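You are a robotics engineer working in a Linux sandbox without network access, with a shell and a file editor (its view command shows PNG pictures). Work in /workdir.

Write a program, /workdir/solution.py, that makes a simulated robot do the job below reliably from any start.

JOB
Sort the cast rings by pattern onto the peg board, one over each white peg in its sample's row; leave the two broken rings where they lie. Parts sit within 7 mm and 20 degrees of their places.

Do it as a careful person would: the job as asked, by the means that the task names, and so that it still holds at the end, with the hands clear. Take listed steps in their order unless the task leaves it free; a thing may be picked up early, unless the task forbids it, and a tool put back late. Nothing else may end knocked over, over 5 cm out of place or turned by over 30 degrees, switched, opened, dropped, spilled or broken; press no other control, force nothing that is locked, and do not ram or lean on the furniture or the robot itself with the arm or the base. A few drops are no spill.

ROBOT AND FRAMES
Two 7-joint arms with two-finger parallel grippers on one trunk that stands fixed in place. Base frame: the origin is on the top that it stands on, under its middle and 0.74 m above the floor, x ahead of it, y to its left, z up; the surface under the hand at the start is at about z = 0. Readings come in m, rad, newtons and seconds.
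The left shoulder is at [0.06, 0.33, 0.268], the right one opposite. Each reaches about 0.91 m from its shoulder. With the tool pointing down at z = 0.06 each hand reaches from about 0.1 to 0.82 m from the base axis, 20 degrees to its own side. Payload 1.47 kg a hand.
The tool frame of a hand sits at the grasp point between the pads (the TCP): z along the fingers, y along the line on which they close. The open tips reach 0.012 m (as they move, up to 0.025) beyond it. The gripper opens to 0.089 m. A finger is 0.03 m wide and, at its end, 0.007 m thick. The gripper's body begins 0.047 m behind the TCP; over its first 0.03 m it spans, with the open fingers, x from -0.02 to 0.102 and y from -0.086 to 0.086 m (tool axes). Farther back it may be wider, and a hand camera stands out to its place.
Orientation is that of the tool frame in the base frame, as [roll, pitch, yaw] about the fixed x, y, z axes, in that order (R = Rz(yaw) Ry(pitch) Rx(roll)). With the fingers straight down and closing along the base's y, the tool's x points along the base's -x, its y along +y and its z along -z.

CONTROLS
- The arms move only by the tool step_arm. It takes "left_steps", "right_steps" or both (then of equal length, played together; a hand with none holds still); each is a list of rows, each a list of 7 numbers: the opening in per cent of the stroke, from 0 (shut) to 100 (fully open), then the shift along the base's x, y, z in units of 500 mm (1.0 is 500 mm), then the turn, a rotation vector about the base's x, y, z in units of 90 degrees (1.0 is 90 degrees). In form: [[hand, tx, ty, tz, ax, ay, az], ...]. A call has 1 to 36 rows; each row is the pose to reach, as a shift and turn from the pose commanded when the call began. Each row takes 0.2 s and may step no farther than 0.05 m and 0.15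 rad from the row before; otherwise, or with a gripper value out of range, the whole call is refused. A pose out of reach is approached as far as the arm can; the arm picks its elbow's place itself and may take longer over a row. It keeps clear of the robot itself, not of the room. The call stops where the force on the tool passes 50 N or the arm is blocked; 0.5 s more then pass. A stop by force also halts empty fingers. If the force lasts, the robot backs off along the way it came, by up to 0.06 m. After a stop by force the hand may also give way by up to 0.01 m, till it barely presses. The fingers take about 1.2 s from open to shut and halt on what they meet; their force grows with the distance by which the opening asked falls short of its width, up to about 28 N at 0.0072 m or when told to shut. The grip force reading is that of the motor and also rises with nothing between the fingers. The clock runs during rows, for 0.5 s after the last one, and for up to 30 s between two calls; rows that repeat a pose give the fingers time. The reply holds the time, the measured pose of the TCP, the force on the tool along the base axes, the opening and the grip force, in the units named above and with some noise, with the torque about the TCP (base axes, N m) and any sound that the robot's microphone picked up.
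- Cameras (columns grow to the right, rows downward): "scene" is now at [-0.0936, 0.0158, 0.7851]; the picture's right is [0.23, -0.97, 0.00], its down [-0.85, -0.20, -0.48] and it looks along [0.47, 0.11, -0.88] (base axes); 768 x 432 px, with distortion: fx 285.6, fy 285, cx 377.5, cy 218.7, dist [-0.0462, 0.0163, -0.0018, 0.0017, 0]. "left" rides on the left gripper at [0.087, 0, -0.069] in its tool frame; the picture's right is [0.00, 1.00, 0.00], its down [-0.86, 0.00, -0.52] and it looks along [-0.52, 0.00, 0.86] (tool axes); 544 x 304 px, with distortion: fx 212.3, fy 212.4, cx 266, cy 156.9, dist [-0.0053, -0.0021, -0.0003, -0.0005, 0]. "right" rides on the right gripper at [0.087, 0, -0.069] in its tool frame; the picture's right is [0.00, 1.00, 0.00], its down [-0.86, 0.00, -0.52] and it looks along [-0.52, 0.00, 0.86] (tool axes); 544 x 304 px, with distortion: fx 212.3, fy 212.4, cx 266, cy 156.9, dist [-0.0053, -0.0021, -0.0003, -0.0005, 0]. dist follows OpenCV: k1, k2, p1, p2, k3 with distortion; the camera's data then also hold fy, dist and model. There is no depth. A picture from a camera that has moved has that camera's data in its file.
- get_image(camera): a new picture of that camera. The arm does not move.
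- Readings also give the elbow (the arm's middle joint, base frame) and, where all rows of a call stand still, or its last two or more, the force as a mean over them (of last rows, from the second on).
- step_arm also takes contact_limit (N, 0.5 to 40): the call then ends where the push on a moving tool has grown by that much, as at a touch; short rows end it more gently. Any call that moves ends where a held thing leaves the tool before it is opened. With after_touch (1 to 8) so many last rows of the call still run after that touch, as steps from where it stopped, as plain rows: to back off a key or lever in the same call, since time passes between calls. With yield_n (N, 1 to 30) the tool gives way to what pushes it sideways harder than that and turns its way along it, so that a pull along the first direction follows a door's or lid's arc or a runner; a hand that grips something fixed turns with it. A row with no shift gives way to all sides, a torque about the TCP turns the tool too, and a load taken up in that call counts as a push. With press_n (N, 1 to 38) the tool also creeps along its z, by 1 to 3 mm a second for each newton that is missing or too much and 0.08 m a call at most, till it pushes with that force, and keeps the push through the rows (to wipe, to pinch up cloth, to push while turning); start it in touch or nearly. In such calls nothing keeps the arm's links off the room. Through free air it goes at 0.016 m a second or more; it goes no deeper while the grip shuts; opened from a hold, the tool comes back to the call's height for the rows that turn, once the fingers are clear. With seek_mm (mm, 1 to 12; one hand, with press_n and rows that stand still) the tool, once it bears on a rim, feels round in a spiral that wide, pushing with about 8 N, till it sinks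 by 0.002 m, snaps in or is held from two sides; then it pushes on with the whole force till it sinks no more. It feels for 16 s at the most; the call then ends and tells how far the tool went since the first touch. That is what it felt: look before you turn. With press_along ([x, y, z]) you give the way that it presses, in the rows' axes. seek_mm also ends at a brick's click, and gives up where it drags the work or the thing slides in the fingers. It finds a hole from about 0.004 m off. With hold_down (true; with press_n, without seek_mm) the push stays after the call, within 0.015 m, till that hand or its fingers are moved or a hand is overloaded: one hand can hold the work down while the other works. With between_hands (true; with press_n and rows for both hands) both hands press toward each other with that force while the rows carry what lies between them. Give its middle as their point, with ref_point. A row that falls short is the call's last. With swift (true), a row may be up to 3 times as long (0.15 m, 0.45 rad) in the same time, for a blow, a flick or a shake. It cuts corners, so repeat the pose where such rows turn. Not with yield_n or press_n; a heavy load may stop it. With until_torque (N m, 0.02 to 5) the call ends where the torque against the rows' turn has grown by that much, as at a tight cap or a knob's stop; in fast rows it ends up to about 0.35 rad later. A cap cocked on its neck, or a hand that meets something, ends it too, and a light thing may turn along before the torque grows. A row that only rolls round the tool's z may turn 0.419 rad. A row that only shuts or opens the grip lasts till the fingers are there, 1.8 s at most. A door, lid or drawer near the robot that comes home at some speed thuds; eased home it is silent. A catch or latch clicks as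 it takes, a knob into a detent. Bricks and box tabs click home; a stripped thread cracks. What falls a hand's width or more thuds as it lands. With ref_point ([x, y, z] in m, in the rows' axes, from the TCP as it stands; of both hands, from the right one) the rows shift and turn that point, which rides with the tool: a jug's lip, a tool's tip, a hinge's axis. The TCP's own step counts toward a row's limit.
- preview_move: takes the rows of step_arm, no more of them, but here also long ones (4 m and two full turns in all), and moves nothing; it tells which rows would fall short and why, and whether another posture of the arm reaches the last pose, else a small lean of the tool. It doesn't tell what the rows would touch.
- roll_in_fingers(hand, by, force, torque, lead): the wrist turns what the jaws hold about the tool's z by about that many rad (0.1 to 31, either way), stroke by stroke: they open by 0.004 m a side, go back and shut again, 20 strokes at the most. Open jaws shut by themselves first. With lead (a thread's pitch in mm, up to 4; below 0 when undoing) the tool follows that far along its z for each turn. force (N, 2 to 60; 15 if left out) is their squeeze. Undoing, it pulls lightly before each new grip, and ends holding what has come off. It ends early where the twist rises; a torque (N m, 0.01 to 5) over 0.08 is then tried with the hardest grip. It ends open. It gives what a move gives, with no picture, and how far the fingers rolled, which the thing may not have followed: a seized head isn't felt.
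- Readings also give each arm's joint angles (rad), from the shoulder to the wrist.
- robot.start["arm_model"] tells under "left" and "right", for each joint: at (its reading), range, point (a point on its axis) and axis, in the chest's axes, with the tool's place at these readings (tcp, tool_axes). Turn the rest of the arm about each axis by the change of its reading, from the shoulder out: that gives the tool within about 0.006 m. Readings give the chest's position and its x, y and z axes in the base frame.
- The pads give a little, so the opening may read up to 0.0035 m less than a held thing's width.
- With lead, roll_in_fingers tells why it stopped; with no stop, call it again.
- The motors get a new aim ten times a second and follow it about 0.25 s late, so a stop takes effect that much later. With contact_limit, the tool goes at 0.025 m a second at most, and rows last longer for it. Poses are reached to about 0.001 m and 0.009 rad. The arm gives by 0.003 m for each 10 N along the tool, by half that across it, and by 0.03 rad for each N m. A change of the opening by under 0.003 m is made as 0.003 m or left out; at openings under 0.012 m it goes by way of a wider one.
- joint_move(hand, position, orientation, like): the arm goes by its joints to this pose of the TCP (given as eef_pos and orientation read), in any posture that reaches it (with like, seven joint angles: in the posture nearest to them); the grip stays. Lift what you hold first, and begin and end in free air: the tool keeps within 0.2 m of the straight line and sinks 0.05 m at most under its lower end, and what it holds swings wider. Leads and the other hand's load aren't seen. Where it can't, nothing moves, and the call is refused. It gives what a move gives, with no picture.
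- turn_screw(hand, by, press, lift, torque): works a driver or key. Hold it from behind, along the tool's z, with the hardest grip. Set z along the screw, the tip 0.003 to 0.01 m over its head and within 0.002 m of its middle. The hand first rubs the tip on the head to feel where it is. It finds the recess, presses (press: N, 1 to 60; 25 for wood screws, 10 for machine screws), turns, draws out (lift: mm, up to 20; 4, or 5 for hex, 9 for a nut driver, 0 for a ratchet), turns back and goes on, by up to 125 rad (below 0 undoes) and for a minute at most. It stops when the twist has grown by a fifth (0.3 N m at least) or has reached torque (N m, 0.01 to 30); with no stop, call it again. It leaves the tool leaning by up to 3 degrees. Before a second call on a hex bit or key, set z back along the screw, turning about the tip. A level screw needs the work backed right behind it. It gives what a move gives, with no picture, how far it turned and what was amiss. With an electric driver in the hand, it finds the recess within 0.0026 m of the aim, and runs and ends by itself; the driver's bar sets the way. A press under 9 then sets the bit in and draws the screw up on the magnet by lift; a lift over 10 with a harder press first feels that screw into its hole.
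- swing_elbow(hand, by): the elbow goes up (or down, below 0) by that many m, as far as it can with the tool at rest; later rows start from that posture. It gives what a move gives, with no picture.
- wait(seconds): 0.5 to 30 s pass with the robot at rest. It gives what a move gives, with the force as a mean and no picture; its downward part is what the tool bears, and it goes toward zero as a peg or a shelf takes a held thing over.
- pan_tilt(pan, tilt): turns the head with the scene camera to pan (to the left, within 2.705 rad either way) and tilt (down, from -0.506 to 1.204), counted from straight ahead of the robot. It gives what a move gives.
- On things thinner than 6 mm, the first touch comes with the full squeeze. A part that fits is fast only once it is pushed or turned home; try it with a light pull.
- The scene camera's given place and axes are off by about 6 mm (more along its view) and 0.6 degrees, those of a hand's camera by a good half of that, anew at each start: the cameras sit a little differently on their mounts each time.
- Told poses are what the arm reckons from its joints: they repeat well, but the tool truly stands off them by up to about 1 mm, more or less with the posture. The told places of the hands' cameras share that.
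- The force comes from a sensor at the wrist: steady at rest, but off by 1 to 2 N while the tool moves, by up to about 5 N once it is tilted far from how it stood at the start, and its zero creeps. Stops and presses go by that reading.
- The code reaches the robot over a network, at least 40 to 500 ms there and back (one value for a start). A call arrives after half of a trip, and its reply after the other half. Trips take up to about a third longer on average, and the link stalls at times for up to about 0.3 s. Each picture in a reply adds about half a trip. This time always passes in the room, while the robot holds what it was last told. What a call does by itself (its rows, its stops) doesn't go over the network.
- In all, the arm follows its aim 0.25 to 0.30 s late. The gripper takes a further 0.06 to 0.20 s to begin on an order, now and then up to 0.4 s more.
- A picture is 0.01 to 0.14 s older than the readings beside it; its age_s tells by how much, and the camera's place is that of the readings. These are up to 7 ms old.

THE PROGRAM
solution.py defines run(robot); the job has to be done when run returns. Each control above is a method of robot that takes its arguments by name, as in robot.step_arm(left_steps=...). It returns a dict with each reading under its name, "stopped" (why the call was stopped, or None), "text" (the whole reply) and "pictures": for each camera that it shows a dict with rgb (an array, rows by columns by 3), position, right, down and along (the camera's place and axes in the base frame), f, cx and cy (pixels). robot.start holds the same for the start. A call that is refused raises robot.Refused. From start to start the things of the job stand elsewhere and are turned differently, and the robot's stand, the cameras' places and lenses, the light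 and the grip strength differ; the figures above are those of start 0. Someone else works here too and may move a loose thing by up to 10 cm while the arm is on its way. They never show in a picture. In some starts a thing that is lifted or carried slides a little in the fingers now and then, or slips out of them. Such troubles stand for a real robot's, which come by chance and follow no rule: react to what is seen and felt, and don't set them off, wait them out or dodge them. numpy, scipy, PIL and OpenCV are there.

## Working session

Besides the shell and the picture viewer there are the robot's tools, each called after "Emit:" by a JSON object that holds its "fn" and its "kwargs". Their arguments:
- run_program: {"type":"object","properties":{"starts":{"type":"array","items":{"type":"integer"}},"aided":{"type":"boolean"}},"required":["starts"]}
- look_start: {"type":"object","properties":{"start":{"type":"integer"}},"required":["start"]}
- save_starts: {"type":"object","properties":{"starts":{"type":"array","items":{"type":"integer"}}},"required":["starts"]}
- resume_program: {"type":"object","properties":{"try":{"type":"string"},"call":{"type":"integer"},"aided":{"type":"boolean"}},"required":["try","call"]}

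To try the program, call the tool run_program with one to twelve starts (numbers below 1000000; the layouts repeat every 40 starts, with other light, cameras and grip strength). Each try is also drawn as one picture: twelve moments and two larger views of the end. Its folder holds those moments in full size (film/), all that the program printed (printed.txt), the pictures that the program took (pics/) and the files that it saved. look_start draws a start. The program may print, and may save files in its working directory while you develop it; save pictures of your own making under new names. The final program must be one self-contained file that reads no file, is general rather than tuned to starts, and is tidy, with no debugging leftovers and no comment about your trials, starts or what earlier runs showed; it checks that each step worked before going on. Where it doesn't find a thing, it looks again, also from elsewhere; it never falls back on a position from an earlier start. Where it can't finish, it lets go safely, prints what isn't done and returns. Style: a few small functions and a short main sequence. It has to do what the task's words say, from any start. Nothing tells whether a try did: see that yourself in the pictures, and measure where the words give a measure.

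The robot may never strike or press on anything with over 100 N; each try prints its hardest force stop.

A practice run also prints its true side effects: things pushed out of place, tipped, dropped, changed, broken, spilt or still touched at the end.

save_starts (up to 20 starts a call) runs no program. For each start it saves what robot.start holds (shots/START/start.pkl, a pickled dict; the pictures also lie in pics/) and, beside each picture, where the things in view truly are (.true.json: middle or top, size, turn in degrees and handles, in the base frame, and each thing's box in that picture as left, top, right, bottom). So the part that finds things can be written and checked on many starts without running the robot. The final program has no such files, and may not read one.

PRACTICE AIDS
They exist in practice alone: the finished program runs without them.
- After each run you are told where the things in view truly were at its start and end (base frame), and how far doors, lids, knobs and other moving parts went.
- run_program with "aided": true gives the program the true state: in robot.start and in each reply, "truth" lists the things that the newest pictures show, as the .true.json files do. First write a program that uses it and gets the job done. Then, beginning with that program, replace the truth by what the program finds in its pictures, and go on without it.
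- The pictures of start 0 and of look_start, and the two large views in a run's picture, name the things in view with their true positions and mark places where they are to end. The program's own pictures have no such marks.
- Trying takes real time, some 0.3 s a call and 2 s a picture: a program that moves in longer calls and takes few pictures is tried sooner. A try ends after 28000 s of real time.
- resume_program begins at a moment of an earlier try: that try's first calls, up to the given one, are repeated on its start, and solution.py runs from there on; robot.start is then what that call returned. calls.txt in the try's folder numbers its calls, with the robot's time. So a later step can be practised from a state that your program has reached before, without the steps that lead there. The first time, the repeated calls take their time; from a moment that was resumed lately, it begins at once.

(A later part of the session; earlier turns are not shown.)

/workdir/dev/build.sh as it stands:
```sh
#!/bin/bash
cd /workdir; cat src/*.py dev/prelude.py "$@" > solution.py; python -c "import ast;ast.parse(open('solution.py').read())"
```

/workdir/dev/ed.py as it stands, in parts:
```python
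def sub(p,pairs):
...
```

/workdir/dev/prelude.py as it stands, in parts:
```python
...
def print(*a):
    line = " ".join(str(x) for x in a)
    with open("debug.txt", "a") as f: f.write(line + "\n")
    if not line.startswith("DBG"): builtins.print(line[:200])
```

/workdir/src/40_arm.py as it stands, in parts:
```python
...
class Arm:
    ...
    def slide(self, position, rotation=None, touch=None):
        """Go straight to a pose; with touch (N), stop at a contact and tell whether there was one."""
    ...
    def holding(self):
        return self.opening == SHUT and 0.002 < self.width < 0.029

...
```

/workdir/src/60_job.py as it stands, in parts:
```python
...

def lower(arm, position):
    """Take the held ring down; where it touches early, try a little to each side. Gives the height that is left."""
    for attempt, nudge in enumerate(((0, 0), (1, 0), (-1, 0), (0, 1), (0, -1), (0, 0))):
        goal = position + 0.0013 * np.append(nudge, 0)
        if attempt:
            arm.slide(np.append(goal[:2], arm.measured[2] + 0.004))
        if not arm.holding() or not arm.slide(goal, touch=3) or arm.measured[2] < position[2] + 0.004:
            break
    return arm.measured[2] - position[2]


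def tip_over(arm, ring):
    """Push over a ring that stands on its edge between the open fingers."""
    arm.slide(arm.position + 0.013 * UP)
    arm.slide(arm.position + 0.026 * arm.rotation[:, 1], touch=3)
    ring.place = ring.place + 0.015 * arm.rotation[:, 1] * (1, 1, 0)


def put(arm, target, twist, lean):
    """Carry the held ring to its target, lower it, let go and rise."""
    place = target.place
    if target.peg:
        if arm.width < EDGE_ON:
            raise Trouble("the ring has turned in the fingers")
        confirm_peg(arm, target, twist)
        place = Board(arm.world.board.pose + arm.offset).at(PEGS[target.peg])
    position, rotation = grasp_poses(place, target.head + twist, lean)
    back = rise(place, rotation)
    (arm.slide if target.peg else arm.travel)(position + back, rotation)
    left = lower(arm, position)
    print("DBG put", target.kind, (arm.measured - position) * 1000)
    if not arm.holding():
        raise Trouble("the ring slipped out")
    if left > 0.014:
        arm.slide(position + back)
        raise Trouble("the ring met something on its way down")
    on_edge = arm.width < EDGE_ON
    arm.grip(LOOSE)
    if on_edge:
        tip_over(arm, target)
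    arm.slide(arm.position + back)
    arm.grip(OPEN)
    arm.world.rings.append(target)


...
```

```bash
cd /workdir; ls runs | tail -30; for f in runs/033_*/debug.txt; do echo == $f; grep -n -B3 -A10 "stop " $f | cut -c1-200 | head -80; done
```

```text
027_start59
028_start50
028_start52
029_start50
029_start51
029_start57
030_start51
031_start80
031_start81
031_start82
031_start83
031_start85
031_start86
031_start87
031_start94
031_start96
031_start99
032_start20
032_start21
032_start22
032_start23
032_start24
032_start25
032_start26
032_start27
032_start28
032_start29
033_start22
033_start25
033_start26
== runs/033_start22/debug.txt
40-DBG take left band [0.2163 0.2709 0.    ] -358 0.4 40
41-DBG last look 0.9 [-0.4537 -1.1149] 0.0
42-DBG width 0.0227
43:DBG stop stopped in row 19 (left hand): the force on the tool changed by as much as was asked; the  [0.2688 0.2091 0.0291] 0.0227
44-DBG put band [0.3314 0.592  0.9322]
45-DBG identify [0.27 0.21 0.  ] band 0.96 signet 0.35 [0.2708 0.2106 0.     7.0088]
46-DBG take left band [0.0953 0.2389 0.    ] -315 0.55 100
47-DBG last look 0.77 [-1.6403  0.49  ] 0.07
48-DBG width 0.0227
49:DBG stop stopped in row 21 (left hand): the force on the tool changed by as much as was asked; the  [0.1217 0.0595 0.0292] 0.0227
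50-DBG put band [0.5131 0.0235 0.7466]
51-DBG identify [0.12 0.06 0.  ] band 0.97 signet 0.14 [0.1188 0.0599 0.     5.1357]
52-DBG take left band [0.2576 0.3713 0.    ] -180 0.2 40
53-DBG last look 0.94 [-0.8073 -1.19  ] 0.02
54-DBG width 0.0227
55:DBG stop stopped in row 17 (left hand): the force on the tool changed by as much as was asked; the  [0.2963 0.3567 0.0275] 0.0227
56-DBG put band [0.0321 0.0331 0.7183]
57-DBG identify [0.3  0.36 0.  ] band 0.97 signet 0.13 [0.301  0.3598 0.     3.8828]
58-DBG take left band [0.3789 0.3407 0.    ] 135 0.0 40
59-DBG last look 0.93 [ 0.0751 -0.2437] 0.04
60-DBG width 0.0231
61-DBG posture off [ 0.452  0.023  0.286  2.527 -0.009  0.588 -0.04 ] [ 0.7408  0.0228  0.      2.5254  0.      0.5935 -0.0443]
62-DBG aim (0, 0) [(0, 0), (0, 1), (1, 1)] [-1.3343  0.2918 -1.3442 -0.0224 -3.7357 -0.3324] w 0.0231
63-DBG put band [0.2878 0.147  0.1   ]
64-DBG seated (0, 0) 1.0
65-DBG take left band [0.4599 0.2681 0.    ] 90 0.0 40
--
72-DBG last look 0.96 [ 0.4537 -0.132 ] 0.0
73-DBG width 0.0227
74-DBG aim (0, 2) [(0, 2), (0, 3), (0, 1)] [ 0.0455  0.038   0.0635  0.1442 -0.1393 -0.7722] w 0.0227
75:DBG stop stopped in row 11 (left hand): the force on the tool changed by as much as was asked; the  [ 0.3512 -0.0526  0.048 ] 0.0227
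76:DBG stop stopped in row 3 (left hand): the force on the tool changed by as much as was asked; the c [ 0.3515 -0.0539  0.0513] 0.0227
77:DBG stop stopped in row 3 (left hand): the force on the tool changed by as much as was asked; the c [ 0.3504 -0.0527  0.0532] 0.0227
78:DBG stop stopped in row 5 (left hand): the force on the tool changed by as much as was asked; the c [ 0.3511 -0.0518  0.0478] 0.0227
79:DBG stop stopped in row 2 (left hand): the force on the tool changed by as much as was asked; the c [ 0.351  -0.0523  0.0509] 0.0227
80:DBG stop stopped in row 2 (left hand): the force on the tool changed by as much as was asked; the c [ 0.3498 -0.0536  0.0546] 0.0227
81-DBG put band [-0.8901 -0.553  15.3   ]
82:DBG stop stopped in row 16 (left hand): the force on the tool changed by as much as was asked; the  [0.271  0.2108 0.0269] 0.0227
83-DBG put None [0.2    0.1929 1.6   ]
84-Looking again: the ring met something on its way down.
85-DBG scene board [ 0.2783 -0.0527  0.0003]
86-DBG board [ 0.2798 -0.0524 -0.0001] mount [] misfit 0.20698044169141383 [10, 10, 8, 12, 15, 15]
87-DBG walls 0.625 0.525 589455
88-DBG identify [0.2708 0.2106 0.    ] band 0.97 signet 0.15 [0.2733 0.2119 0.     6.9972]
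89-DBG walls 0.625 0.525 589455
90-DBG take left band [0.1188 0.0599 0.    ] -272 0.2 40
91-DBG last look 0.95 [-0.9463 -0.7   ] 0.01
92-DBG width 0.0231
93-DBG posture off [1.152 0.028 0.154 2.492 0.244 0.75  0.803] [1.308  0.0222 0.     2.4987 0.2484 0.7459 0.8032]
94:DBG stop stopped in row 17 (left hand): the force on the tool changed by as much as was asked; the  [ 0.1157 -0.0289  0.0274] 0.0231
95-DBG put band [ 0.4631 -0.4335  0.6183]
96-DBG identify [ 0.12 -0.03  0.  ] band 0.95 signet 0.16 [ 0.1227 -0.0314  0.      4.4334]
97-DBG take left band [0.301  0.3598 0.    ] 0 0.0 40
98-DBG last look 0.94 [-0.489   0.6753] 0.08
99-DBG width 0.0227
100-DBG aim (0, 2) [(0, 2), (0, 3), (0, 1)] [-0.1704  0.109  -0.0634  0.0087 -0.2672 -0.2389] w 0.0227
101-DBG put band [ 0.5099 -0.253   0.    ]
102-DBG seated (0, 2) 1.0
103-DBG take left signet [0.1838 0.2235 0.    ] -182 0.4 40
104-DBG last look 0.88 [ 0.1073 -0.7751] 0.04
105-DBG width 0.0224
106:DBG stop stopped in row 19 (left hand): the force on the tool changed by as much as was asked; the  [0.2982 0.2385 0.0289] 0.0224
107-DBG put signet [-0.4068  0.1217  0.7322]
108-DBG identify [0.3  0.24 0.  ] signet 0.96 band 0.09 [0.3004 0.24   0.     3.9683]
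109-DBG take right signet [ 0.2153 -0.3557  0.    ] -192 -0.4 40
110-DBG last look 0.94 [ 1.19   -0.0576] 0.19
111-DBG width 0.0224
112:DBG stop stopped in row 19 (right hand): the force on the tool changed by as much as was asked; the [ 0.2993 -0.2985  0.0289] 0.0224
113-DBG put signet [0.8261 0.0026 0.7322]
114-DBG identify [ 0.3 -0.3  0. ] signet 0.93 band 0.13 [ 0.301  -0.2994  0.      5.7709]
115-DBG take right signet [ 0.4061 -0.2963  0.    ] 165 0.0 40
116-DBG last look 0.92 [0.5919 0.    ] 0.03
117-DBG width 0.0224
118-DBG aim (1, 4) [(1, 4), (0, 4), (0, 3)] [-0.3422 -0.0125  0.0412  0.3097  0.3516  0.3026] w 0.0224
119-DBG put signet [0.099  0.0354 0.    ]
120-DBG seated (1, 4) 1.0
121-DBG take left signet [0.1456 0.1686 0.    ] -180 -0.4 40
122-DBG last look 0.93 [0.    0.132] 0.03
123-DBG width 0.0224
124:DBG stop stopped in row 19 (left hand): the force on the tool changed by as much as was asked; the  [0.2991 0.3014 0.0296] 0.0224
== runs/033_start25/debug.txt
47-DBG last look 0.97 [-0.0247 -0.1629] 0.06
48-DBG width 0.0227
49-DBG aim (0, 0) [(0, 0), (0, 1), (1, 0)] [ 0.0683 -0.0277  0.0602  0.0511  0.4619  0.2061] w 0.0227
50:DBG stop stopped in row 12 (left hand): the force on the tool changed by as much as was asked; the  [ 0.4023 -0.0163  0.0401] 0.0227
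51-DBG put band [0.5493 1.1861 0.8   ]
52-DBG seated (0, 0) 1.0
53-DBG take left band [0.4833 0.1932 0.    ] 90 0.0 40
54-DBG last look 0.94 [0.4074 0.4058] 0.14
55:DBG stop stopped in row 7 (left hand): the force on the tool changed by as much as was asked; the c [0.4836 0.1933 0.0253] 0.0359
56-DBG width 0.0232
57-DBG aim (0, 1) [(0, 1), (0, 2), (1, 1)] [-0.0221  0.4439 -0.1888  0.6053 -0.6033  0.9161] w 0.0232
58:DBG stop stopped in row 12 (left hand): the force on the tool changed by as much as was asked; the  [ 0.4018 -0.0608  0.0401] 0.0232
59-DBG put band [ 0.0634 -0.3139  0.8   ]
60-DBG seated (0, 1) 1.0
61-DBG take left band [0.1286 0.1858 0.    ] -541 0.4 40
62-DBG last look 0.93 [-0.0929  0.2102] 0.13
63:DBG stop stopped in row 8 (left hand): the force on the tool changed by as much as was asked; the c [0.1272 0.1873 0.0287] 0.0351
64-DBG width 0.0227
65:DBG stop stopped in row 19 (left hand): the force on the tool changed by as much as was asked; the  [0.1796 0.1205 0.0294] 0.0227
66-DBG put band [ 0.8399 -1.2418  1.2322]
67-DBG identify [0.18 0.12 0.  ] band 0.96 signet 0.21 [0.1794 0.1188 0.     2.1938]
68-DBG take right band [0.2299 0.2374 0.    ] 315 0.0 40
69-DBG last look 0.94 [1.1653 0.865 ] 0.19
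70-DBG width 0.0232
71-DBG aim (0, 2) [(0, 2), (0, 1), (1, 2)] [0.7281 0.2854 1.8783 0.526  0.8365 0.1793] w 0.0232
72-DBG put band [ 0.06   -0.6238  0.1   ]
73-DBG seated (0, 2) 1.0
74-DBG take left band [0.39   0.2922 0.    ] 0 0.0 40
75-DBG last look 0.96 [ 0.3729 -0.7   ] 0.09
76-DBG width 0.0227
77-DBG aim (0, 3) [(0, 3), (0, 2), (0, 4)] [-0.3545 -0.2105  0.782   0.8318 -0.3627 -0.152 ] w 0.0227
78:DBG stop stopped in row 12 (left hand): the force on the tool changed by as much as was asked; the  [ 0.4017 -0.1465  0.0403] 0.0227
79-DBG put band [-0.0085 -0.0139  1.    ]
80-DBG seated (0, 3) 1.0
81-DBG take right band [0.1794 0.1188 0.    ] 0 0.0 40
82-DBG last look 0.96 [1.6081 0.5528] 0.29
83-DBG width 0.0227
84-DBG posture off [ 0.527  0.009 -0.213  2.543  0.002  0.59  -2.826] [ 0.315   0.0086  0.      2.5432 -0.0001  0.5899 -2.8267]
85-DBG aim (0, 4) [(0, 4), (0, 3), (1, 4)] [0.4892 0.8785 1.3941 1.673  0.7139 1.099 ] w 0.0227
86-DBG put band [0.3227 0.0762 0.    ]
87-DBG posture off [ 0.525  0.023 -0.185  2.384  0.007  0.737 -2.803] [ 0.3415  0.0193  0.      2.3876 -0.0001  0.7347 -2.8002]
88-DBG seated (0, 4) 1.0
--
90-DBG last look 0.94 [-0.0751 -0.979 ] 0.24
91-DBG width 0.0224
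92-DBG aim (1, 0) [(1, 0), (1, 1), (0, 0)] [-0.7592 -0.5685 -1.0775 -1.1815 -0.4494 -0.8985] w 0.0224
93:DBG stop stopped in row 12 (left hand): the force on the tool changed by as much as was asked; the  [ 0.3538 -0.0178  0.04  ] 0.0224
94-DBG put signet [ 0.0493 -0.3296  0.7   ]
95-DBG seated (1, 0) 1.0
96-DBG take left signet [0.3188 0.1977 0.    ] 180 0.0 40
97-DBG last look 0.93 [-0.2357 -0.388 ] 0.15
98-DBG width 0.0224
99-DBG aim (1, 1) [(1, 1), (1, 2), (1, 0)] [-0.9449 -0.679  -1.4739 -1.5317 -1.4706 -0.0902] w 0.0224
100:DBG stop stopped in row 12 (left hand): the force on the tool changed by as much as was asked; the  [ 0.3542 -0.0601  0.0403] 0.0224
101-DBG put signet [0.4634 0.3704 1.    ]
102-DBG seated (1, 1) 1.0
103-DBG take right signet [ 0.2973 -0.3803  0.    ] 180 0.0 40
104-DBG last look 0.94 [0.     0.2349] 0.3
105-DBG width 0.0224
106-DBG aim (1, 4) [(1, 4), (1, 3), (0, 4)] [-0.7867 -0.2265 -0.0828  0.3534 -0.2443 -0.0624] w 0.0224
107-DBG put signet [-0.0773  0.097   0.    ]
108-DBG seated (1, 4) 1.0
109-DBG take right signet [ 0.3822 -0.4073  0.    ] 180 0.0 40
110-DBG last look 0.94 [0.388  0.3376] 0.31
--
134-DBG seated (2, 3) 1.0
135-DBG take left ribbed [0.1622 0.0548 0.    ] 0 0.0 40
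136-DBG last look 0.82 [-0.1472  0.    ] 0.07
137:DBG stop stopped in row 7 (left hand): the force on the tool changed by as much as was asked; the c [0.1623 0.0544 0.0252] 0.0356
138-DBG width 0.0224
139-DBG aim (2, 0) [(2, 0), (2, 1), (3, 0)] [-0.1488 -0.3608 -0.0383 -0.2335  0.1955 -0.1528] w 0.0224
140:DBG stop stopped in row 12 (left hand): the force on the tool changed by as much as was asked; the  [ 0.3062 -0.0175  0.0401] 0.0224
141-DBG put ribbed [ 0.4493 -0.0453  0.8   ]
142-DBG seated (2, 0) 1.0
143-DBG take right ribbed [ 0.1685 -0.347   0.    ] -180 0.55 40
144-DBG last look 0.86 [-0.4563 -0.1328] 0.06
145-DBG width 0.0224
146:DBG stop stopped in row 21 (right hand): the force on the tool changed by as much as was asked; the [ 0.3012 -0.3593  0.0294] 0.0224
147-DBG put ribbed [ 0.2237 -0.1543  0.9466]
148-DBG identify [ 0.3  -0.36  0.  ] ribbed 0.89 broken 0.12 [ 0.3009 -0.3609  0.      3.9499]
== runs/033_start26/debug.txt
49-DBG last look 0.96 [ 0.3099 -0.3729] 0.03
50-DBG width 0.0229
51-DBG aim (0, 0) [(0, 0), (0, 1), (1, 0)] [-0.0174 -0.1124  0.0998 -0.0422  0.3706 -0.0084] w 0.0229
52:DBG stop stopped in row 9 (left hand): the force on the tool changed by as much as was asked; the c [0.4519 0.034  0.0522] 0.0229
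53:DBG stop stopped in row 4 (left hand): the force on the tool changed by as much as was asked; the c [0.4514 0.034  0.0529] 0.0229
54:DBG stop stopped in row 3 (left hand): the force on the tool changed by as much as was asked; the c [0.4505 0.0339 0.0552] 0.0229
55:DBG stop stopped in row 6 (left hand): the force on the tool changed by as much as was asked; the c [0.452  0.0344 0.0474] 0.0229
56:DBG stop stopped in row 3 (left hand): the force on the tool changed by as much as was asked; the c [0.4518 0.0337 0.0511] 0.0229
57:DBG stop stopped in row 3 (left hand): the force on the tool changed by as much as was asked; the c [0.451  0.0329 0.054 ] 0.0229
58-DBG put band [-0.1936 -0.9412 14.7   ]
59:DBG stop stopped in row 16 (left hand): the force on the tool changed by as much as was asked; the  [0.3445 0.1938 0.0267] 0.0229
60-DBG put None [ 0.5899 -0.1995  1.4   ]
61-Looking again: the ring met something on its way down.
62-DBG scene board [ 0.3815 -0.0532  0.0142]
63-DBG posture off [ 0.613  0.049  0.23   2.241 -0.014  0.85  -0.735] [ 0.8414  0.0476  0.      2.2421  0.0001  0.8517 -0.7435]
64-DBG posture off [ 0.637  0.054  0.206  2.236 -0.012  0.859  0.834] [0.8417 0.0475 0.     2.2422 0.0001 0.8517 0.8276]
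65-DBG board [ 0.3799 -0.052   0.0007] mount [] misfit 0.2379416431608945 [10, 10, 8, 12, 15, 15]
66-DBG walls 0.735 0.525 570253
67-DBG identify [0.3439 0.194  0.    ] band 0.97 signet 0.17 [0.3457 0.1946 0.     6.7419]
68-DBG walls 0.735 0.525 570253
69-DBG take left band [0.4222 0.3137 0.    ] 135 0.0 40
--
75-DBG take left band [0.1971 0.1978 0.    ] -538 0.2 40
76-DBG last look 0.95 [ 0.1382 -0.2102] 0.07
77-DBG width 0.0229
78:DBG stop stopped in row 17 (left hand): the force on the tool changed by as much as was asked; the  [0.2657 0.212  0.0277] 0.0229
79-DBG put band [ 0.2723 -0.0329  0.9183]
80-DBG identify [0.27 0.21 0.  ] band 0.97 signet 0.18 [0.2709 0.2101 0.     9.0025]
81-DBG take left band [0.4767 0.3327 0.    ] 0 0.0 40
82-DBG last look 0.95 [ 0.5004 -0.1081] 0.12
83-DBG width 0.0229
84-DBG aim (0, 1) [(0, 1), (0, 2), (1, 1)] [-0.2091  0.2464 -0.0687  0.3193  0.0293  0.3559] w 0.0229
85-DBG put band [ 0.4564 -0.2412  0.2   ]
86-DBG seated (0, 1) 1.0
87-DBG take left band [0.1163 0.2278 0.    ] -538 0.55 40
88-DBG last look 0.88 [-0.4096 -0.0751] 0.04
89-DBG width 0.0229
90:DBG stop stopped in row 21 (left hand): the force on the tool changed by as much as was asked; the  [0.182  0.1204 0.0295] 0.0229
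91-DBG put band [ 0.8144 -0.1265  1.0466]
92-DBG identify [0.18 0.12 0.  ] band 0.96 signet 0.1 [0.1804 0.1194 0.     3.5344]
93-DBG take left band [0.2709 0.2101 0.    ] 135 0.0 40
94-DBG last look 0.95 [-0.5371 -0.2852] 0.14
95-DBG width 0.0232
96-DBG aim (0, 2) [(0, 2), (0, 3), (1, 3)] [-0.825   0.2595 -1.1923 -0.0372 -2.7576 -0.2763] w 0.0232
97-DBG put band [ 0.4064 -0.4413  0.5   ]
98-DBG seated (0, 2) 1.0
99-DBG take left band [0.1804 0.1194 0.    ] 0 0.0 40
100-DBG last look 0.95 [0.0576 0.7576] 0.14
101-DBG width 0.0229
102-DBG aim (0, 3) [(0, 3), (0, 4), (0, 2)] [-0.4297  0.0778 -0.3001  0.0792  0.5173  1.3108] w 0.0229
103:DBG stop stopped in row 12 (left hand): the force on the tool changed by as much as was asked; the  [ 0.4511 -0.0951  0.0399] 0.0229
104-DBG put band [-0.2435  0.0587  0.6   ]
105-DBG seated (0, 3) 1.0
106-DBG take left signet [0.3183 0.2383 0.    ] 180 0.0 40
107-DBG last look 0.89 [ 0.     -0.5672] 0.2
108-DBG width 0.0229
109-DBG aim (1, 0) [(1, 0), (1, 1), (0, 0)] [-1.7016 -0.7371 -1.8246 -1.2249 -1.039  -1.056 ] w 0.0223
110-DBG put signet [-0.3936  0.8146  0.3   ]
111-DBG seated (1, 0) 1.0
112-DBG take right signet [ 0.267  -0.3396  0.    ] -179 -0.2 40
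113-DBG last look 0.91 [ 0.489  -0.2543] 0.38
114:DBG stop stopped in row 7 (right hand): the force on the tool changed by as much as was asked; the  [ 0.2645 -0.3362  0.027 ] 0.036
115-DBG width 0.0223
116:DBG stop stopped in row 17 (right hand): the force on the tool changed by as much as was asked; the [ 0.2972 -0.2973  0.0279] 0.0223
117-DBG put signet [ 0.5706 -0.9983  1.1183]
118-DBG identify [ 0.3 -0.3  0. ] signet 0.9 band 0.14 [ 0.3013 -0.3006  0.      5.4456]
119-DBG take right signet [ 0.4956 -0.3017  0.    ] 180 0.0 40
120-DBG last look 0.92 [0.6424 0.4457] 0.27
121-DBG width 0.0223
122-DBG posture off [ 0.428  0.     0.162  2.555 -0.002  0.585  0.59 ] [0.5899 0.0005 0.     2.5521 0.0001 0.5888 0.5896]
123-DBG aim (1, 4) [(1, 4), (1, 3), (0, 4)] [-0.7278 -0.723   0.1408 -0.2099 -0.1941 -0.5866] w 0.0223
124-DBG put signet [0.4697 0.3324 0.4   ]
125-DBG seated (1, 4) 1.0
126-DBG take right signet [ 0.5546 -0.2474  0.    ] 180 0.0 40
--
139-DBG last look 0.91 [-0.2437  0.279 ] 0.36
140-DBG width 0.0223
141-DBG aim (1, 2) [(1, 2), (1, 1), (1, 3)] [-0.8952 -0.5078 -1.7008  0.3835 -2.1371 -1.7809] w 0.0223
142:DBG stop stopped in row 12 (right hand): the force on the tool changed by as much as was asked; the [ 0.4039 -0.052   0.0395] 0.0223
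143-DBG put signet [-0.1763  0.1324  0.2   ]
```

```bash
cd /workdir; cat src/20_view.py src/30_rings.py
```

```text
# ---------------------------------------------------------------- pictures

class View:
    """A picture with its camera; mount (shift, turn) corrects the camera's given place."""

    def __init__(self, picture, mount=np.zeros(6), hand=True):
        self.picture, self.hand = picture, hand
        self.rgb = picture["rgb"].astype(np.float32)
        self.red = self.rgb[..., 0].copy()
        self.usable = np.ones(self.rgb.shape[:2], np.float32)
        if hand:
            self.usable[int(picture["cy"]) + 15:] = 0     # the fingers fill the lower part
        self.remount(mount)

    def remount(self, mount):
        axes = np.array([self.picture[k] for k in ("right", "down", "along")])
        self.place = self.picture["position"] + mount[:3] @ axes
        self.axes = Rotation.from_rotvec(mount[3:]).as_matrix() @ axes
        return self

    def project(self, points):
        p = self.picture
        k1, k2, p1, p2, _ = p["dist"]
        local = (points - self.place) @ self.axes.T
        x, y = (np.clip(local[..., i] / np.maximum(local[..., 2], 1e-3), -2, 2) for i in (0, 1))
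        r2 = x * x + y * y
        gain = 1 + k1 * r2 + k2 * r2 * r2 + 2 * p1 * y + 2 * p2 * x
        return np.stack([p["f"] * (x * gain + p2 * r2) + p["cx"], p["fy"] * (y * gain + p1 * r2) + p["cy"]], -1)

    def sample(self, image, points):
        """The image's values where these points appear; 0 outside the picture."""
        pixels = self.project(points).astype(np.float32).reshape(-1, 2)
        padded = np.pad(pixels, ((0, 1024 - len(pixels) % 1024), (0, 0))).reshape(-1, 1024, 2)
        values = cv2.remap(image, padded, None, cv2.INTER_LINEAR).reshape(-1, *image.shape[2:])
        return values[:len(pixels)].reshape(points.shape[:-1] + image.shape[2:])

    def sees(self, points):
        return self.sample(self.usable, points) > 0.99

    def covers(self, spots, reach):
        """Whether each spot shows with room around it, from no more than this tangent off the vertical."""
        corners = spots + square(0.02, 0.04).reshape(4, 1, 3)
        return self.sees(corners).all(0) & (np.linalg.norm((spots - self.place)[:, :2], axis=1) < reach * self.place[2])

    def green(self):
        """1 where the picture shows the green top."""
        r, g, b = cv2.split(cv2.GaussianBlur(self.rgb, (0, 0), 0.8) + 2)
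        return ((g > 1.45 * r) & (g > 1.02 * b)).astype(np.float32)


def blobs(mask, points):
    """Middle and extents (short, long) of each patch of a mask laid over a lattice of points."""
    step = np.linalg.norm(points[0, 0] - points[0, 1])
    labels, _ = ndimage.label(mask, np.ones((3, 3)))
    for number, box in enumerate(ndimage.find_objects(labels), 1):
        inside = labels[box] == number
        sides = cv2.minAreaRect(np.argwhere(inside))[1]
        yield points[box][inside].mean(0), (np.sort(sides) + 1) * step


def climb(score, start, steps, rounds=8):
    """The best value of a score near a start, and where it is, by ever finer steps."""
    moves = grid(*[(-s, 0, s) if s else (0,) for s in steps])
    for k in range(rounds):
        tries = start + moves * 0.7 ** k
        values = score(tries)
        start = tries[values.argmax()]
    return values.max(), start


# ---------------------------------------------------------------- the board

@dataclass
class Board:
    pose: np.ndarray                                # x, y, turn

    def at(self, spots, height=0.0):
        spots = np.asarray(spots, float)
        flat = spots @ turn(self.pose[2])[:2, :2].T + self.pose[:2]
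        return np.concatenate([flat, np.full(flat.shape[:-1] + (1,), BOARD_TOP + height)], -1)

    def outside(self, points):
        """How far points lie beyond the board's edge; below 0 over the board."""
        local = (points[..., :2] - self.pose[:2]) @ turn(self.pose[2])[:2, :2]
        return (np.abs(local - BOARD_MIDDLE) - BOARD_HALF).max(-1)


def spot_board(view):
    """The board's rough place, from its red samples and white pegs in the scene picture."""
    points = lattice(np.arange(0.1, 0.7, 0.002), np.arange(-0.45, 0.45, 0.002), BOARD_TOP + 0.01)
    r, g, b = cv2.split(view.sample(view.rgb, points))
    red = np.clip((r - np.maximum(g, b)) / (r + 20), 0, None)
    dots = ndimage.gaussian_filter(red, 2)
    peaks = points[(dots == ndimage.maximum_filter(dots, 11)) & (dots > 0.15)][:, :2]
    best = None
    for far, near in itertools.permutations(peaks, 2):
        angle = np.arctan2(*(far - near)[::-1])
        if abs(np.linalg.norm(far - near) - 0.144) > 0.012 or abs(angle) > np.pi / 3:
            continue
        board = Board(np.array([*(far + near) / 2 - turn(angle)[:2, :2] @ SAMPLES.mean(0), angle]))
        misfit = cdist(board.at(SAMPLES)[:, :2], peaks).min(1).max()
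        pegs, gaps = (view.sample(view.rgb[..., 0], board.at(PEGS - shift, 0.01)).mean() for shift in (0, (0, 0.02)))
        if misfit < 0.008 and (best is None or pegs / gaps > best[0]):
            best = pegs / gaps, board
    return best[1] if best and best[0] > 1.1 else None


def peg_marks(view, board):
    """The pixel at the middle of each peg (row, column) that shows near its expected place."""
    marks = {}
    for row, col in np.ndindex(PEGS.shape[:2]):
        points = square(0.024, 0.0004) + board.at(PEGS[row, col], 0.0085)
        patch = view.sample(view.rgb[..., 0], points)
        dark, light = np.percentile(patch, (25, 95))
        if light < 1.4 * dark:
            continue
        solid = cv2.morphologyEx((patch > dark + 0.3 * (light - dark)).astype(np.uint8), cv2.MORPH_OPEN, disc(9))
        for middle, (short, long) in blobs(solid, points):
            around = square(0.008, 0.016) + middle
            if 0.012 < short < 0.019 and long < 0.034 and view.sees(around).all() \
                    and np.linalg.norm(middle - points[60, 60]) < 0.012:
                marks[row, col] = view.project(middle)
    return marks


MOUNT_PLAY = np.repeat([0.01, 0.015], 3)            # a mount error that weighs as much as a pixel


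def fit_board(views, board, mount, calibrate):
    """Refine the board's place on its pegs and, if asked, the camera's mount along with it."""
    if len(views) < 3:
        raise Trouble("the camera does not get over the board")
    shifts = square(0.027, 0.003).reshape(-1, 3)
    tops = board.at(PEGS.reshape(-1, 2), 0.0085) + shifts[:, None]
    white = sum(view.sample(cv2.GaussianBlur(view.rgb.min(2), (0, 0), 3) * view.usable, tops).sum(1) for view in views)
    board = Board(board.pose + shifts[white.argmax()])
    guess = np.concatenate([board.pose, mount if calibrate else []])
    for _ in range(2):
        marks = [peg_marks(view, board) for view in views]
        if sum(len(m) >= 6 for m in marks) < 3:
            raise Trouble("too few pegs are in sight")

        def errors(x):
            found = []
            for view, seen in zip(views, marks):
                view.remount(x[3:] if calibrate else mount)
                pixels = view.project(Board(x[:3]).at(PEGS, 0.0085))
                found += [pixels[peg] - pixel for peg, pixel in seen.items()]
            return np.append(found, x[3:] / MOUNT_PLAY[:len(x) - 3])

        guess = least_squares(errors, guess, loss="soft_l1", f_scale=0.5, x_scale=0.001).x
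        misfit, board = np.median(np.abs(errors(guess))), Board(guess[:3])
    if misfit > (1.0 if calibrate else 2.0):
        raise Trouble("the pegs do not fit the board's pattern")
    print("DBG board", board.pose, "mount", guess[3:] * 1000, "misfit", misfit, [len(m) for m in marks])
    return board, guess[3:] if calibrate else mount


# ---------------------------------------------------------------- the room

CELL = 0.005
FLOOR = lattice(np.arange(-0.2, 0.95, CELL), np.arange(-0.8, 0.8, CELL), 0.0)
LEVELS = np.arange(0, 0.4, CELL)
CARD_HALF = 0.21                                    # half the width of a card; it leans at 60 degrees
MAST = ((0, 0, 0), (0, 0, 0.07), 0.06), ((0.06, 0, 0.1), (-0.03, 0, 0.1), 0.035), ((0, 0, 0.1), (-0.1, 0, 0.7), 0.03)


def beads(start, end, radius):
    """A rod as a row of spheres (x, y, z, radius)."""
    count = int(np.linalg.norm(np.subtract(end, start)) / max(radius * 0.7, 0.006)) + 2
    return np.linspace((*start, radius), (*end, radius), count)


def fit_card(view, board):
    """Place and turn of the lower edge of the card that leans behind the board; None if it does not show."""
    slope = np.array([0.5, 0, np.sqrt(0.75)])
    edges = [((0, y, 0), slope) for y in np.linspace(-0.2, 0.2, 24)]
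    edges += [(slope * up + (0, side * CARD_HALF, 0), (0, -side, 0))
              for side in (1, -1) for up in np.linspace(0.01, 0.11, 12)]
    points, inward = map(np.array, zip(*edges))

    def contrast(poses):
        rotations, shifts = turn(-poses[:, 2]), poses[:, None] * (1, 1, 0) + 0.002 * UP
        on, off = (view.sample(view.red, (points + inward * k) @ rotations + shifts) for k in (0.003, -0.003))
        return ((on - off) / (on + off + 1)).mean(1)

    tries = grid(np.arange(0.1, 0.2, 0.004), np.arange(-0.08, 0.16, 0.006), np.arange(-0.12, 0.13, 0.02))
    tries += board.pose * (1, 1, 0)
    score, pose = climb(contrast, tries[contrast(tries).argmax()], (0.002, 0.003, 0.01))
    print("DBG card", round(score, 2), pose)
    return pose if score > 0.25 else None


class Room:
    """The walls, the leaning cards and whatever else covers the green top, first from the scene camera."""

    def __init__(self, views, board):
        self.free, self.seen = board.outside(FLOOR) < 0.02, np.zeros(FLOOR.shape[:2], bool)
        self.cards = np.zeros((0, 3), int)
        for view in views:
            self.add(view)
        parts, _ = ndimage.label(~self.ground() & (FLOOR[..., 0] > board.pose[0]))
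        hidden = parts == parts[-1, FLOOR.shape[1] // 2]
        depth, card = hidden * np.cumsum(hidden, 0) * CELL, fit_card(views[-1], board)
        if card is not None:
            x, y, _ = np.moveaxis((FLOOR - card * (1, 1, 0)) @ turn(card[2]), -1, 0)
            depth = np.where(np.abs(y) < CARD_HALF + 0.08, (x + 0.008) * (np.abs(y) < CARD_HALF + 0.006), depth)
        height = np.minimum(0.01 + depth * np.sqrt(3), 0.27) * (depth > 0) * (FLOOR[..., 0] < board.pose[0] + 0.4)
        self.cards = np.argwhere(LEVELS < height[..., None])
        for view in views:
            self.add(view)
        self.measure()

    def add(self, view):
        """Whatever lies in front of the green top is free, as is ground with only small things on it."""
        green = view.green() * view.usable
        free = cv2.morphologyEx((view.sample(green, FLOOR) > 0.5).astype(np.uint8), cv2.MORPH_OPEN, disc(1))
        free = cv2.morphologyEx(free, cv2.MORPH_CLOSE, np.ones((9, 9)))
        self.free |= cv2.erode(free, disc(1 if view.hand else 3)) > 0
        self.seen |= view.sees(FLOOR)
        top = cv2.erode(ndimage.binary_fill_holes(green).astype(np.float32), disc(4), borderValue=0)
        self.cards = self.cards[view.sample(top, self.cards * CELL + FLOOR[0, 0]) < 0.99]

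    def ground(self):
        return ndimage.binary_closing(self.free, np.ones((7, 7)))

    def measure(self):
        free, x, y = self.ground(), FLOOR[..., 0], FLOOR[..., 1]
        back, left = x[free.sum(1) >= 6, 0].max(), y[0, free[x[:, 0] > 0.1].sum(0) >= 6].max()
        solid = (~free & self.seen & (x > 0.2))[..., None] & (LEVELS < 0.055)
        solid[tuple(self.cards.T)] = True
        solid[y > left] = False
        solid[(x > back) | (y > left + 0.012)] = True     # the side wall stands off the top's edge
        print("DBG walls", round(back, 3), round(left, 3), len(self.cards))
        self.distances = ndimage.distance_transform_edt(~solid, CELL).astype(np.float32) - CELL / 2

    def gaps(self, points):
        cells = np.moveaxis((points - FLOOR[0, 0]) / CELL, -1, 0)
        return ndimage.map_coordinates(self.distances, cells, order=1, mode="nearest")


def find_specks(view, board, height=0.005):
    """Places of ring-sized shiny things on the green top."""
    points = lattice(np.arange(-0.05, 0.8, 0.001), np.arange(-0.6, 0.6, 0.001), height)
    green, (r, g, _) = view.green(), cv2.split(cv2.GaussianBlur(view.rgb, (0, 0), 0.7))
    if green.mean() < 0.02:
        return []
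    pale = view.sample((r - g * np.median((r / (g + 1))[green > 0])) / np.median(g[green > 0]), points)
    pale = ndimage.binary_propagation(pale > 0.4, mask=(pale > 0.15) & (board.outside(points) > 0.003))
    pale = cv2.morphologyEx(pale.astype(np.uint8), cv2.MORPH_CLOSE, disc(3))
    found = []
    for middle, (short, long) in blobs(pale, points):
        around = middle + 0.022 * np.array([turn(a)[0] for a in np.arange(0, 6.28, 0.4)])
        if short > 0.009 and 0.017 < long < 0.045 and np.hypot(*(middle - view.place)[:2]) < 1.8 * view.place[2] \
                and view.sees((around + 2 * middle) / 3).all() and view.sample(green, around).mean() > 0.5:
            found.append(middle * (1, 1, 0))
    return found


# ---------------------------------------------------------------- the rings

# Each pattern from head to tail, in mm: outer radii and half widths.
HOLE = 9.45
SHAPES = {
    "band": ((11.7, 12.7, 11.5, 12.1, 11.5, 12.1, 11.5, 12.1, 11.5), (2.9, 2.4, 2.4, 2.4, 2.5)),
    "signet": ((12.4, 12.7, 11.9, 11.4, 11.4, 11.4, 11.4, 11.4, 11.4), (4.7, 2.1, 1.2, 1.25, 1.25)),
    "ribbed": ((12.0, 12.0, 12.2, 11.9, 11.5, 11.2, 11.2, 11.2, 11.2),
               (6.0, 5.6, 4.2, 2.8, 2.0, 1.85, 1.85, 1.85, 1.85)),
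    "oval": ((12.5, 13.0, 12.5, 12.0, 11.9, 11.8, 11.8, 11.8, 11.8), (8.3, 7.0, 4.9, 4.25, 4.0)),
    "broken": ((11.5, 11.5, 11.4, 11.3, 11.3, 11.3, 11.3, 11.3, 11.3), (6.5, 4.4, 2.2, 2.0, 1.5))}


@dataclass(eq=False)
class Ring:
    place: np.ndarray                               # on the surface, under its middle
    head: float = 0.0                               # where its wide part points
    kind: str = None
    peg: tuple = None
    fits: dict = None                               # likeness and pose for each pattern
    moves: int = 0                                  # how often it has been set down on the top

    def pose(self):
        return np.append(self.place, self.head)


@functools.cache
def rim_template(kind):
    """Points on and beside the bright upper rim of a ring lying with its head along x, and their shades."""
    angle, radius = (a.ravel() for a in np.meshgrid(np.radians(np.arange(-180, 180, 7.5)), np.arange(8, 16, 0.6)))
    x, y = radius * np.cos(angle), radius * np.sin(angle)
    outer, z = (np.interp(np.abs(angle), np.linspace(0, np.pi, len(table)), table) for table in SHAPES[kind])
    inside = np.minimum(radius - HOLE, outer - radius)
    near = inside > -1.5
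    if kind == "signet":
        nub = np.minimum(1.6 - np.abs(y), 1.3 - np.abs(x - 13.6))
        z, inside, near = np.where(nub > inside, 1.6, z), np.maximum(inside, nub), near | (nub > -1.5)
    if kind == "broken":
        inside = np.minimum(inside, (2.4 - np.abs(angle)) * radius)
    head, *_, tail = SHAPES[kind][1]
    tilt = Rotation.from_euler("y", np.arctan((tail - head) / 22))
    points = tilt.apply(np.column_stack([x, y, z])) + (0, 0, (head + tail) / 2)
    shades = np.clip(0.5 + inside[near] / 1.2, 0, 1)
    return points[near] / 1000, (shades - shades.mean()) / shades.std()


def likeness(views, kind, poses):
    """How well (-1 to 1) the pictures show this kind of ring at each pose (x, y, z, head)."""
    points, shades = rim_template(kind)
    points = points @ turn(-poses[:, 3]) + poses[:, None, :3]
    seen = np.array([view.sample(view.red, points) for view in views])
    shared = ((seen - seen.mean(2, keepdims=True)) / (seen.std(2, keepdims=True) + 1)).min(0)   # glints differ
    return shared @ shades / len(shades) / (shared.std(1) + 0.01)


def band_head(views, pose):
    """A band has eight faces; its head is the one between the two corners that stand out most."""
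    angles = pose[3] + np.radians(np.arange(0, 360, 22.5))
    rays = turn(angles)[:, None, :, 0] * np.arange(0.0105, 0.0156, 0.00025)[:, None] + pose[:3] + 0.005 * UP
    shades = np.array([view.sample(view.red, rays) for view in views])
    rim, beside = shades[..., :4].max(2, keepdims=True), shades[..., -4:].mean(2, keepdims=True)
    faces, corners = np.clip((shades - beside) / (np.abs(rim - beside) + 1), 0.3, 0.7).sum((0, 2)).reshape(8, 2).T
    rises = corners - (faces + np.roll(faces, -1)) / 2
    return angles[2 * np.argmax(rises + np.roll(rises, 1))]


def match(views, kind, place, reach=0.006):
    """The likeness and pose of the best fit of this kind of ring near a place."""
    score = functools.partial(likeness, views, kind)
    shifts = np.arange(-reach, reach + 1e-4, 0.0015)
    tries = grid(shifts, shifts, [0], np.radians(np.arange(0, 360, 45))) + (*place, 0)
    _, pose = climb(score, tries[score(tries).argmax()], (0.0007, 0.0007, 0, 0.2), 4)
    starts = pose + np.outer(np.radians(np.arange(0, 360, 45)), (0, 0, 0, 1))
    best, pose = max((climb(score, start, (0.0007, 0.0007, 0, 0.15)) for start in starts), key=lambda fit: fit[0])
    if kind == "band":
        pose[3] = band_head(views, pose)
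    _, pose = climb(lambda poses: sum(likeness([view], kind, poses) for view in views), pose, (0.0004, 0.0004, 0, 0.1))
    return best, pose


def loop_share(view, places, kind):
    """By how much more of a circle round each place on the board is bright at a ring's rim than outside it."""
    radii = np.append(np.arange(0.01, 0.0126, 0.0005), 0.018)
    circles = turn(np.radians(np.arange(0, 360, 15)))[:, None, :, 0] * radii[:, None]
    shades = view.sample(view.red, places[:, None, None] + circles + 0.002 * np.median(SHAPES[kind][1]) * UP)
    dark, light = np.percentile(view.sample(view.red, places[:, None, None] + square(0.018, 0.006)), (30, 97))
    bright = shades > dark + 0.3 * (light - dark)
    return bright[..., :-1].any(2).mean(1) - bright[..., -1].mean(1) / 2


def find_strays(views, bare_views, board, bare_board, rings):
    """Places on the board, away from these rings and the samples, that have turned from dark to bright."""
    spots = lattice(*[np.arange(-half, half, 0.001) for half in BOARD_HALF], 0)[..., :2] + BOARD_MIDDLE
    points, (votes, sights) = board.at(spots, 0.006), np.zeros((2, *spots.shape[:2]))
    taken = [ring.place for ring in rings] + list(board.at(SAMPLES))
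    known = np.array([place + height * UP for place in taken for height in (0, 0.008, 0.016)])
    for stance in views.keys() & bare_views.keys():
        view, bare = views[stance], bare_views[stance]
        before = ndimage.maximum_filter(bare.sample(bare.red, bare_board.at(spots, 0.006)), 3)
        shown = view.sees(points) & bare.sees(bare_board.at(spots, 0.006))
        white = np.percentile(before[shown], 98)
        fresh = (before < 0.5 * white) & (view.sample(view.red, points) > before + 0.2 * white)
        hiding = view.place + (known - view.place) * (points[0, 0, 2] - view.place[2]) / (known[:, 2:] - view.place[2])
        clear = shown & (cdist(points.reshape(-1, 3), hiding).min(1) > 0.016).reshape(shown.shape)
        votes, sights = votes + clear * fresh, sights + clear
    share = cv2.filter2D(votes / np.maximum(sights, 1), -1, disc(13) / disc(13).sum(), borderType=cv2.BORDER_CONSTANT)
    share = ndimage.gaussian_filter(share, 2)
    return points[(share == ndimage.maximum_filter(share, 25)) & (share > 0.11)]
```

```bash
cd /workdir; cat dev/ed.py dev/prelude.py dev/drop.py; cp -r src src_v2; git status 2>/dev/null | head -3
```

```text
def sub(p,pairs):
    s=open('/workdir/src/'+p).read()
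    for pair in pairs:
        if len(pair)==3:
            a,b,new=pair; i=s.index(a); j=s.index(b,i) if b else len(s); s=s[:i]+new+s[j:]
        else:
            a,b=pair; assert a in s,(p,a); s=s.replace(a,b)
    open('/workdir/src/'+p,'w').write(s)

import builtins, time as _t
_log = []
def print(*a):
    line = " ".join(str(x) for x in a)
    with open("debug.txt", "a") as f: f.write(line + "\n")
    if not line.startswith("DBG"): builtins.print(line[:200])
_confirm = confirm_peg
_rng = np.random.default_rng(int(_t.time())); _n = [0]
def confirm_peg(arm, target, twist):
    _n[0] += 1
    if _n[0] % 3 == 2 and _n[0] < 24:
        position, rotation = grasp_poses(target.place, target.head + twist, 0.0)
        goal = position + rise(target.place, rotation) + peek(target.head + twist)
        q = arm.solve(goal[None], rotation[None])[0][0]
        way = arm.route(arm.posture, q)
        if way and len(way) == 1:
            k = _rng.uniform(0.3, 0.95); mid = arm.posture + (q - arm.posture) * k
            arm.swing(mid)
            d = (goal - arm.position) * (1, 1, 0); d *= 0.02 / np.linalg.norm(d)
            arm.opening = LOOSE
            print("DROP", target.kind, arm.position)
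            arm.slide(arm.position + d); arm.grip(SHUT)
            raise Trouble("dropped on purpose")
    _confirm(arm, target, twist)
```

```bash
cd /workdir; cat > dev/c.py <<'EOF'
from ed import sub
sub('60_job.py', [
("def lower(arm, position):", "def tip_over", '''def lower(arm, position):
    """Take the held ring down; where it lands on top of something, try a little to each side. Gives whether it got on."""
    for nudge in (0, 0.003, -0.003):
        goal = position + nudge * arm.rotation[:, 0] * (1, 1, 0)
        if nudge:
            arm.slide(np.append(goal[:2], arm.measured[2] + 0.004))
        if not arm.holding() or not arm.slide(goal, touch=3) or arm.measured[2] < position[2] + 0.014:
            return True
    return False


'''),
("    left = lower(arm, position)\n", "    down = lower(arm, position)\n"),
("    if left > 0.014:\n", "    if not down:\n"),
])
EOF
cd dev; python c.py; cd ..
cat > dev/off.py <<'EOF'
_lower = lower
_rng = np.random.default_rng(5)
def lower(arm, position):
    if position[2] > 0.035:
        k = _rng.uniform(0.002, 0.004) * _rng.choice([-1, 1])
        print("DBG inject", round(k * 1000, 1))
        position = position + k * arm.rotation[:, 0]
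    return _lower(arm, position)
EOF
dev/build.sh dev/off.py
```

```text
(no output)
```

Emit:
{"fn": "run_program", "kwargs": {"starts": [41,44]}}

```text
start 41: the program ran to its end; ended at 1065 s after 588 calls; force stops 0; side effects: none; picture: runs/034_start41/film.png
truly, at the start (base frame, m): cast band ring middle [0.363, 0.389, 0.003], turned 84.0 degrees; cast band ring middle [0.17, 0.376, 0.003], turned 98.0 degrees; cast band ring middle [0.242, 0.14, 0.003], turned -118.0 degrees; cast band ring middle [0.46, 0.245, 0.003], turned -18.0 degrees; cast band ring middle [0.514, 0.301, 0.003], turned -104.0 degrees; cast signet ring middle [0.195, 0.145, 0.003], turned -136.0 degrees; cast signet ring middle [0.456, -0.375, 0.003], turned 53.0 degrees; cast signet ring middle [0.361, -0.355, 0.003], turned -33.0 degrees; cast signet ring middle [0.581, -0.233, 0.003], turned -46.0 degrees; cast signet ring middle [0.298, 0.271, 0.003], turned -103.0 degrees; cast ribbed ring middle [0.336, 0.188, 0.004], turned 23.0 degrees; cast ribbed ring middle [0.404, -0.217, 0.004], turned 111.0 degrees; cast ribbed ring middle [0.465, 0.186, 0.004], turned -137.0 degrees; cast ribbed ring middle [0.265, -0.331, 0.004], turned -149.0 degrees; cast ribbed ring middle [0.423, -0.286, 0.004], turned -34.0 degrees; cast oval ring middle [0.211, -0.239, 0.006], turned -105.0 degrees
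truly, at the end (base frame, m): cast band ring middle [0.453, -0.096, 0.017], turned 180.0 degrees; cast band ring middle [0.453, -0.139, 0.017], turned -179.0 degrees; cast band ring middle [0.454, 0.033, 0.017], turned -179.0 degrees; cast band ring middle [0.452, -0.01, 0.017], turned 177.0 degrees; cast band ring middle [0.449, -0.052, 0.017], turned -180.0 degrees; cast ribbed ring middle [0.357, 0.034, 0.018], turned -178.0 degrees; cast ribbed ring middle [0.355, -0.138, 0.018], turned -179.0 degrees; cast ribbed ring middle [0.355, -0.01, 0.018], turned -179.0 degrees; cast ribbed ring middle [0.355, -0.052, 0.018], turned 176.0 degrees; cast ribbed ring middle [0.354, -0.095, 0.018], turned 180.0 degrees; cast oval ring middle [0.307, -0.053, 0.02], turned 180.0 degrees; cast oval ring middle [0.309, -0.096, 0.02], turned 177.0 degrees; cast oval ring middle [0.309, -0.138, 0.021], turned -178.0 degrees; cast oval ring middle [0.306, -0.01, 0.02], turned -177.0 degrees; cast oval ring middle [0.306, 0.033, 0.02], turned -179.0 degrees; broken ring middle [0.366, -0.266, 0.004], turned 98.0 degrees
band: 5 of 5 rings on their pegs
signet: 5 of 5 rings on their pegs
ribbed: 5 of 5 rings on their pegs
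oval: 5 of 5 rings on their pegs

start 44: the program ran to its end; ended at 1224 s after 729 calls; force stops 0; side effects: none; picture: runs/034_start44/film.png
truly, at the start (base frame, m): cast band ring middle [0.394, 0.354, 0.003], turned -21.0 degrees; cast band ring middle [0.078, 0.207, 0.003], turned 166.0 degrees; cast band ring middle [0.329, 0.227, 0.003], turned 17.0 degrees; cast band ring middle [0.429, 0.301, 0.003], turned -154.0 degrees; cast signet ring middle [0.14, 0.109, 0.003], turned 179.0 degrees; cast signet ring middle [0.353, -0.354, 0.003], turned 98.0 degrees; cast signet ring middle [0.154, -0.311, 0.003], turned -52.0 degrees; cast signet ring middle [0.397, -0.286, 0.003], turned -67.0 degrees; cast signet ring middle [0.286, 0.291, 0.003], turned -120.0 degrees; cast ribbed ring middle [0.235, 0.188, 0.004], turned 18.0 degrees; cast ribbed ring middle [0.304, -0.215, 0.004], turned 139.0 degrees; cast ribbed ring middle [0.379, 0.195, 0.004], turned -130.0 degrees; cast ribbed ring middle [0.101, -0.195, 0.004], turned 159.0 degrees; cast ribbed ring middle [0.32, -0.276, 0.004], turned -44.0 degrees; cast oval ring middle [0.154, -0.217, 0.006], turned -153.0 degrees; cast oval ring middle [0.367, -0.215, 0.006], turned -171.0 degrees
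truly, at the end (base frame, m): cast band ring middle [0.349, -0.009, 0.017], turned -180.0 degrees; cast band ring middle [0.354, -0.097, 0.017], turned 180.0 degrees; cast band ring middle [0.353, -0.138, 0.017], turned 180.0 degrees; cast band ring middle [0.354, 0.032, 0.017], turned 179.0 degrees; cast band ring middle [0.35, -0.053, 0.017], turned -180.0 degrees; cast signet ring middle [0.303, 0.033, 0.017], turned 178.0 degrees; cast signet ring middle [0.304, -0.138, 0.017], turned -179.0 degrees; cast signet ring middle [0.304, -0.095, 0.017], turned 179.0 degrees; cast signet ring middle [0.304, -0.052, 0.017], turned 179.0 degrees; cast signet ring middle [0.304, -0.01, 0.017], turned -178.0 degrees; cast ribbed ring middle [0.257, 0.034, 0.018], turned -179.0 degrees; cast ribbed ring middle [0.257, -0.138, 0.018], turned -177.0 degrees; cast ribbed ring middle [0.257, -0.01, 0.018], turned -177.0 degrees; cast ribbed ring middle [0.255, -0.052, 0.018], turned -178.0 degrees; cast ribbed ring middle [0.255, -0.095, 0.018], turned 179.0 degrees; cast oval ring middle [0.207, -0.051, 0.02], turned 180.0 degrees
band: 5 of 5 rings on their pegs
signet: 5 of 5 rings on their pegs
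ribbed: 5 of 5 rings on their pegs
oval: 5 of 5 rings on their pegs
```

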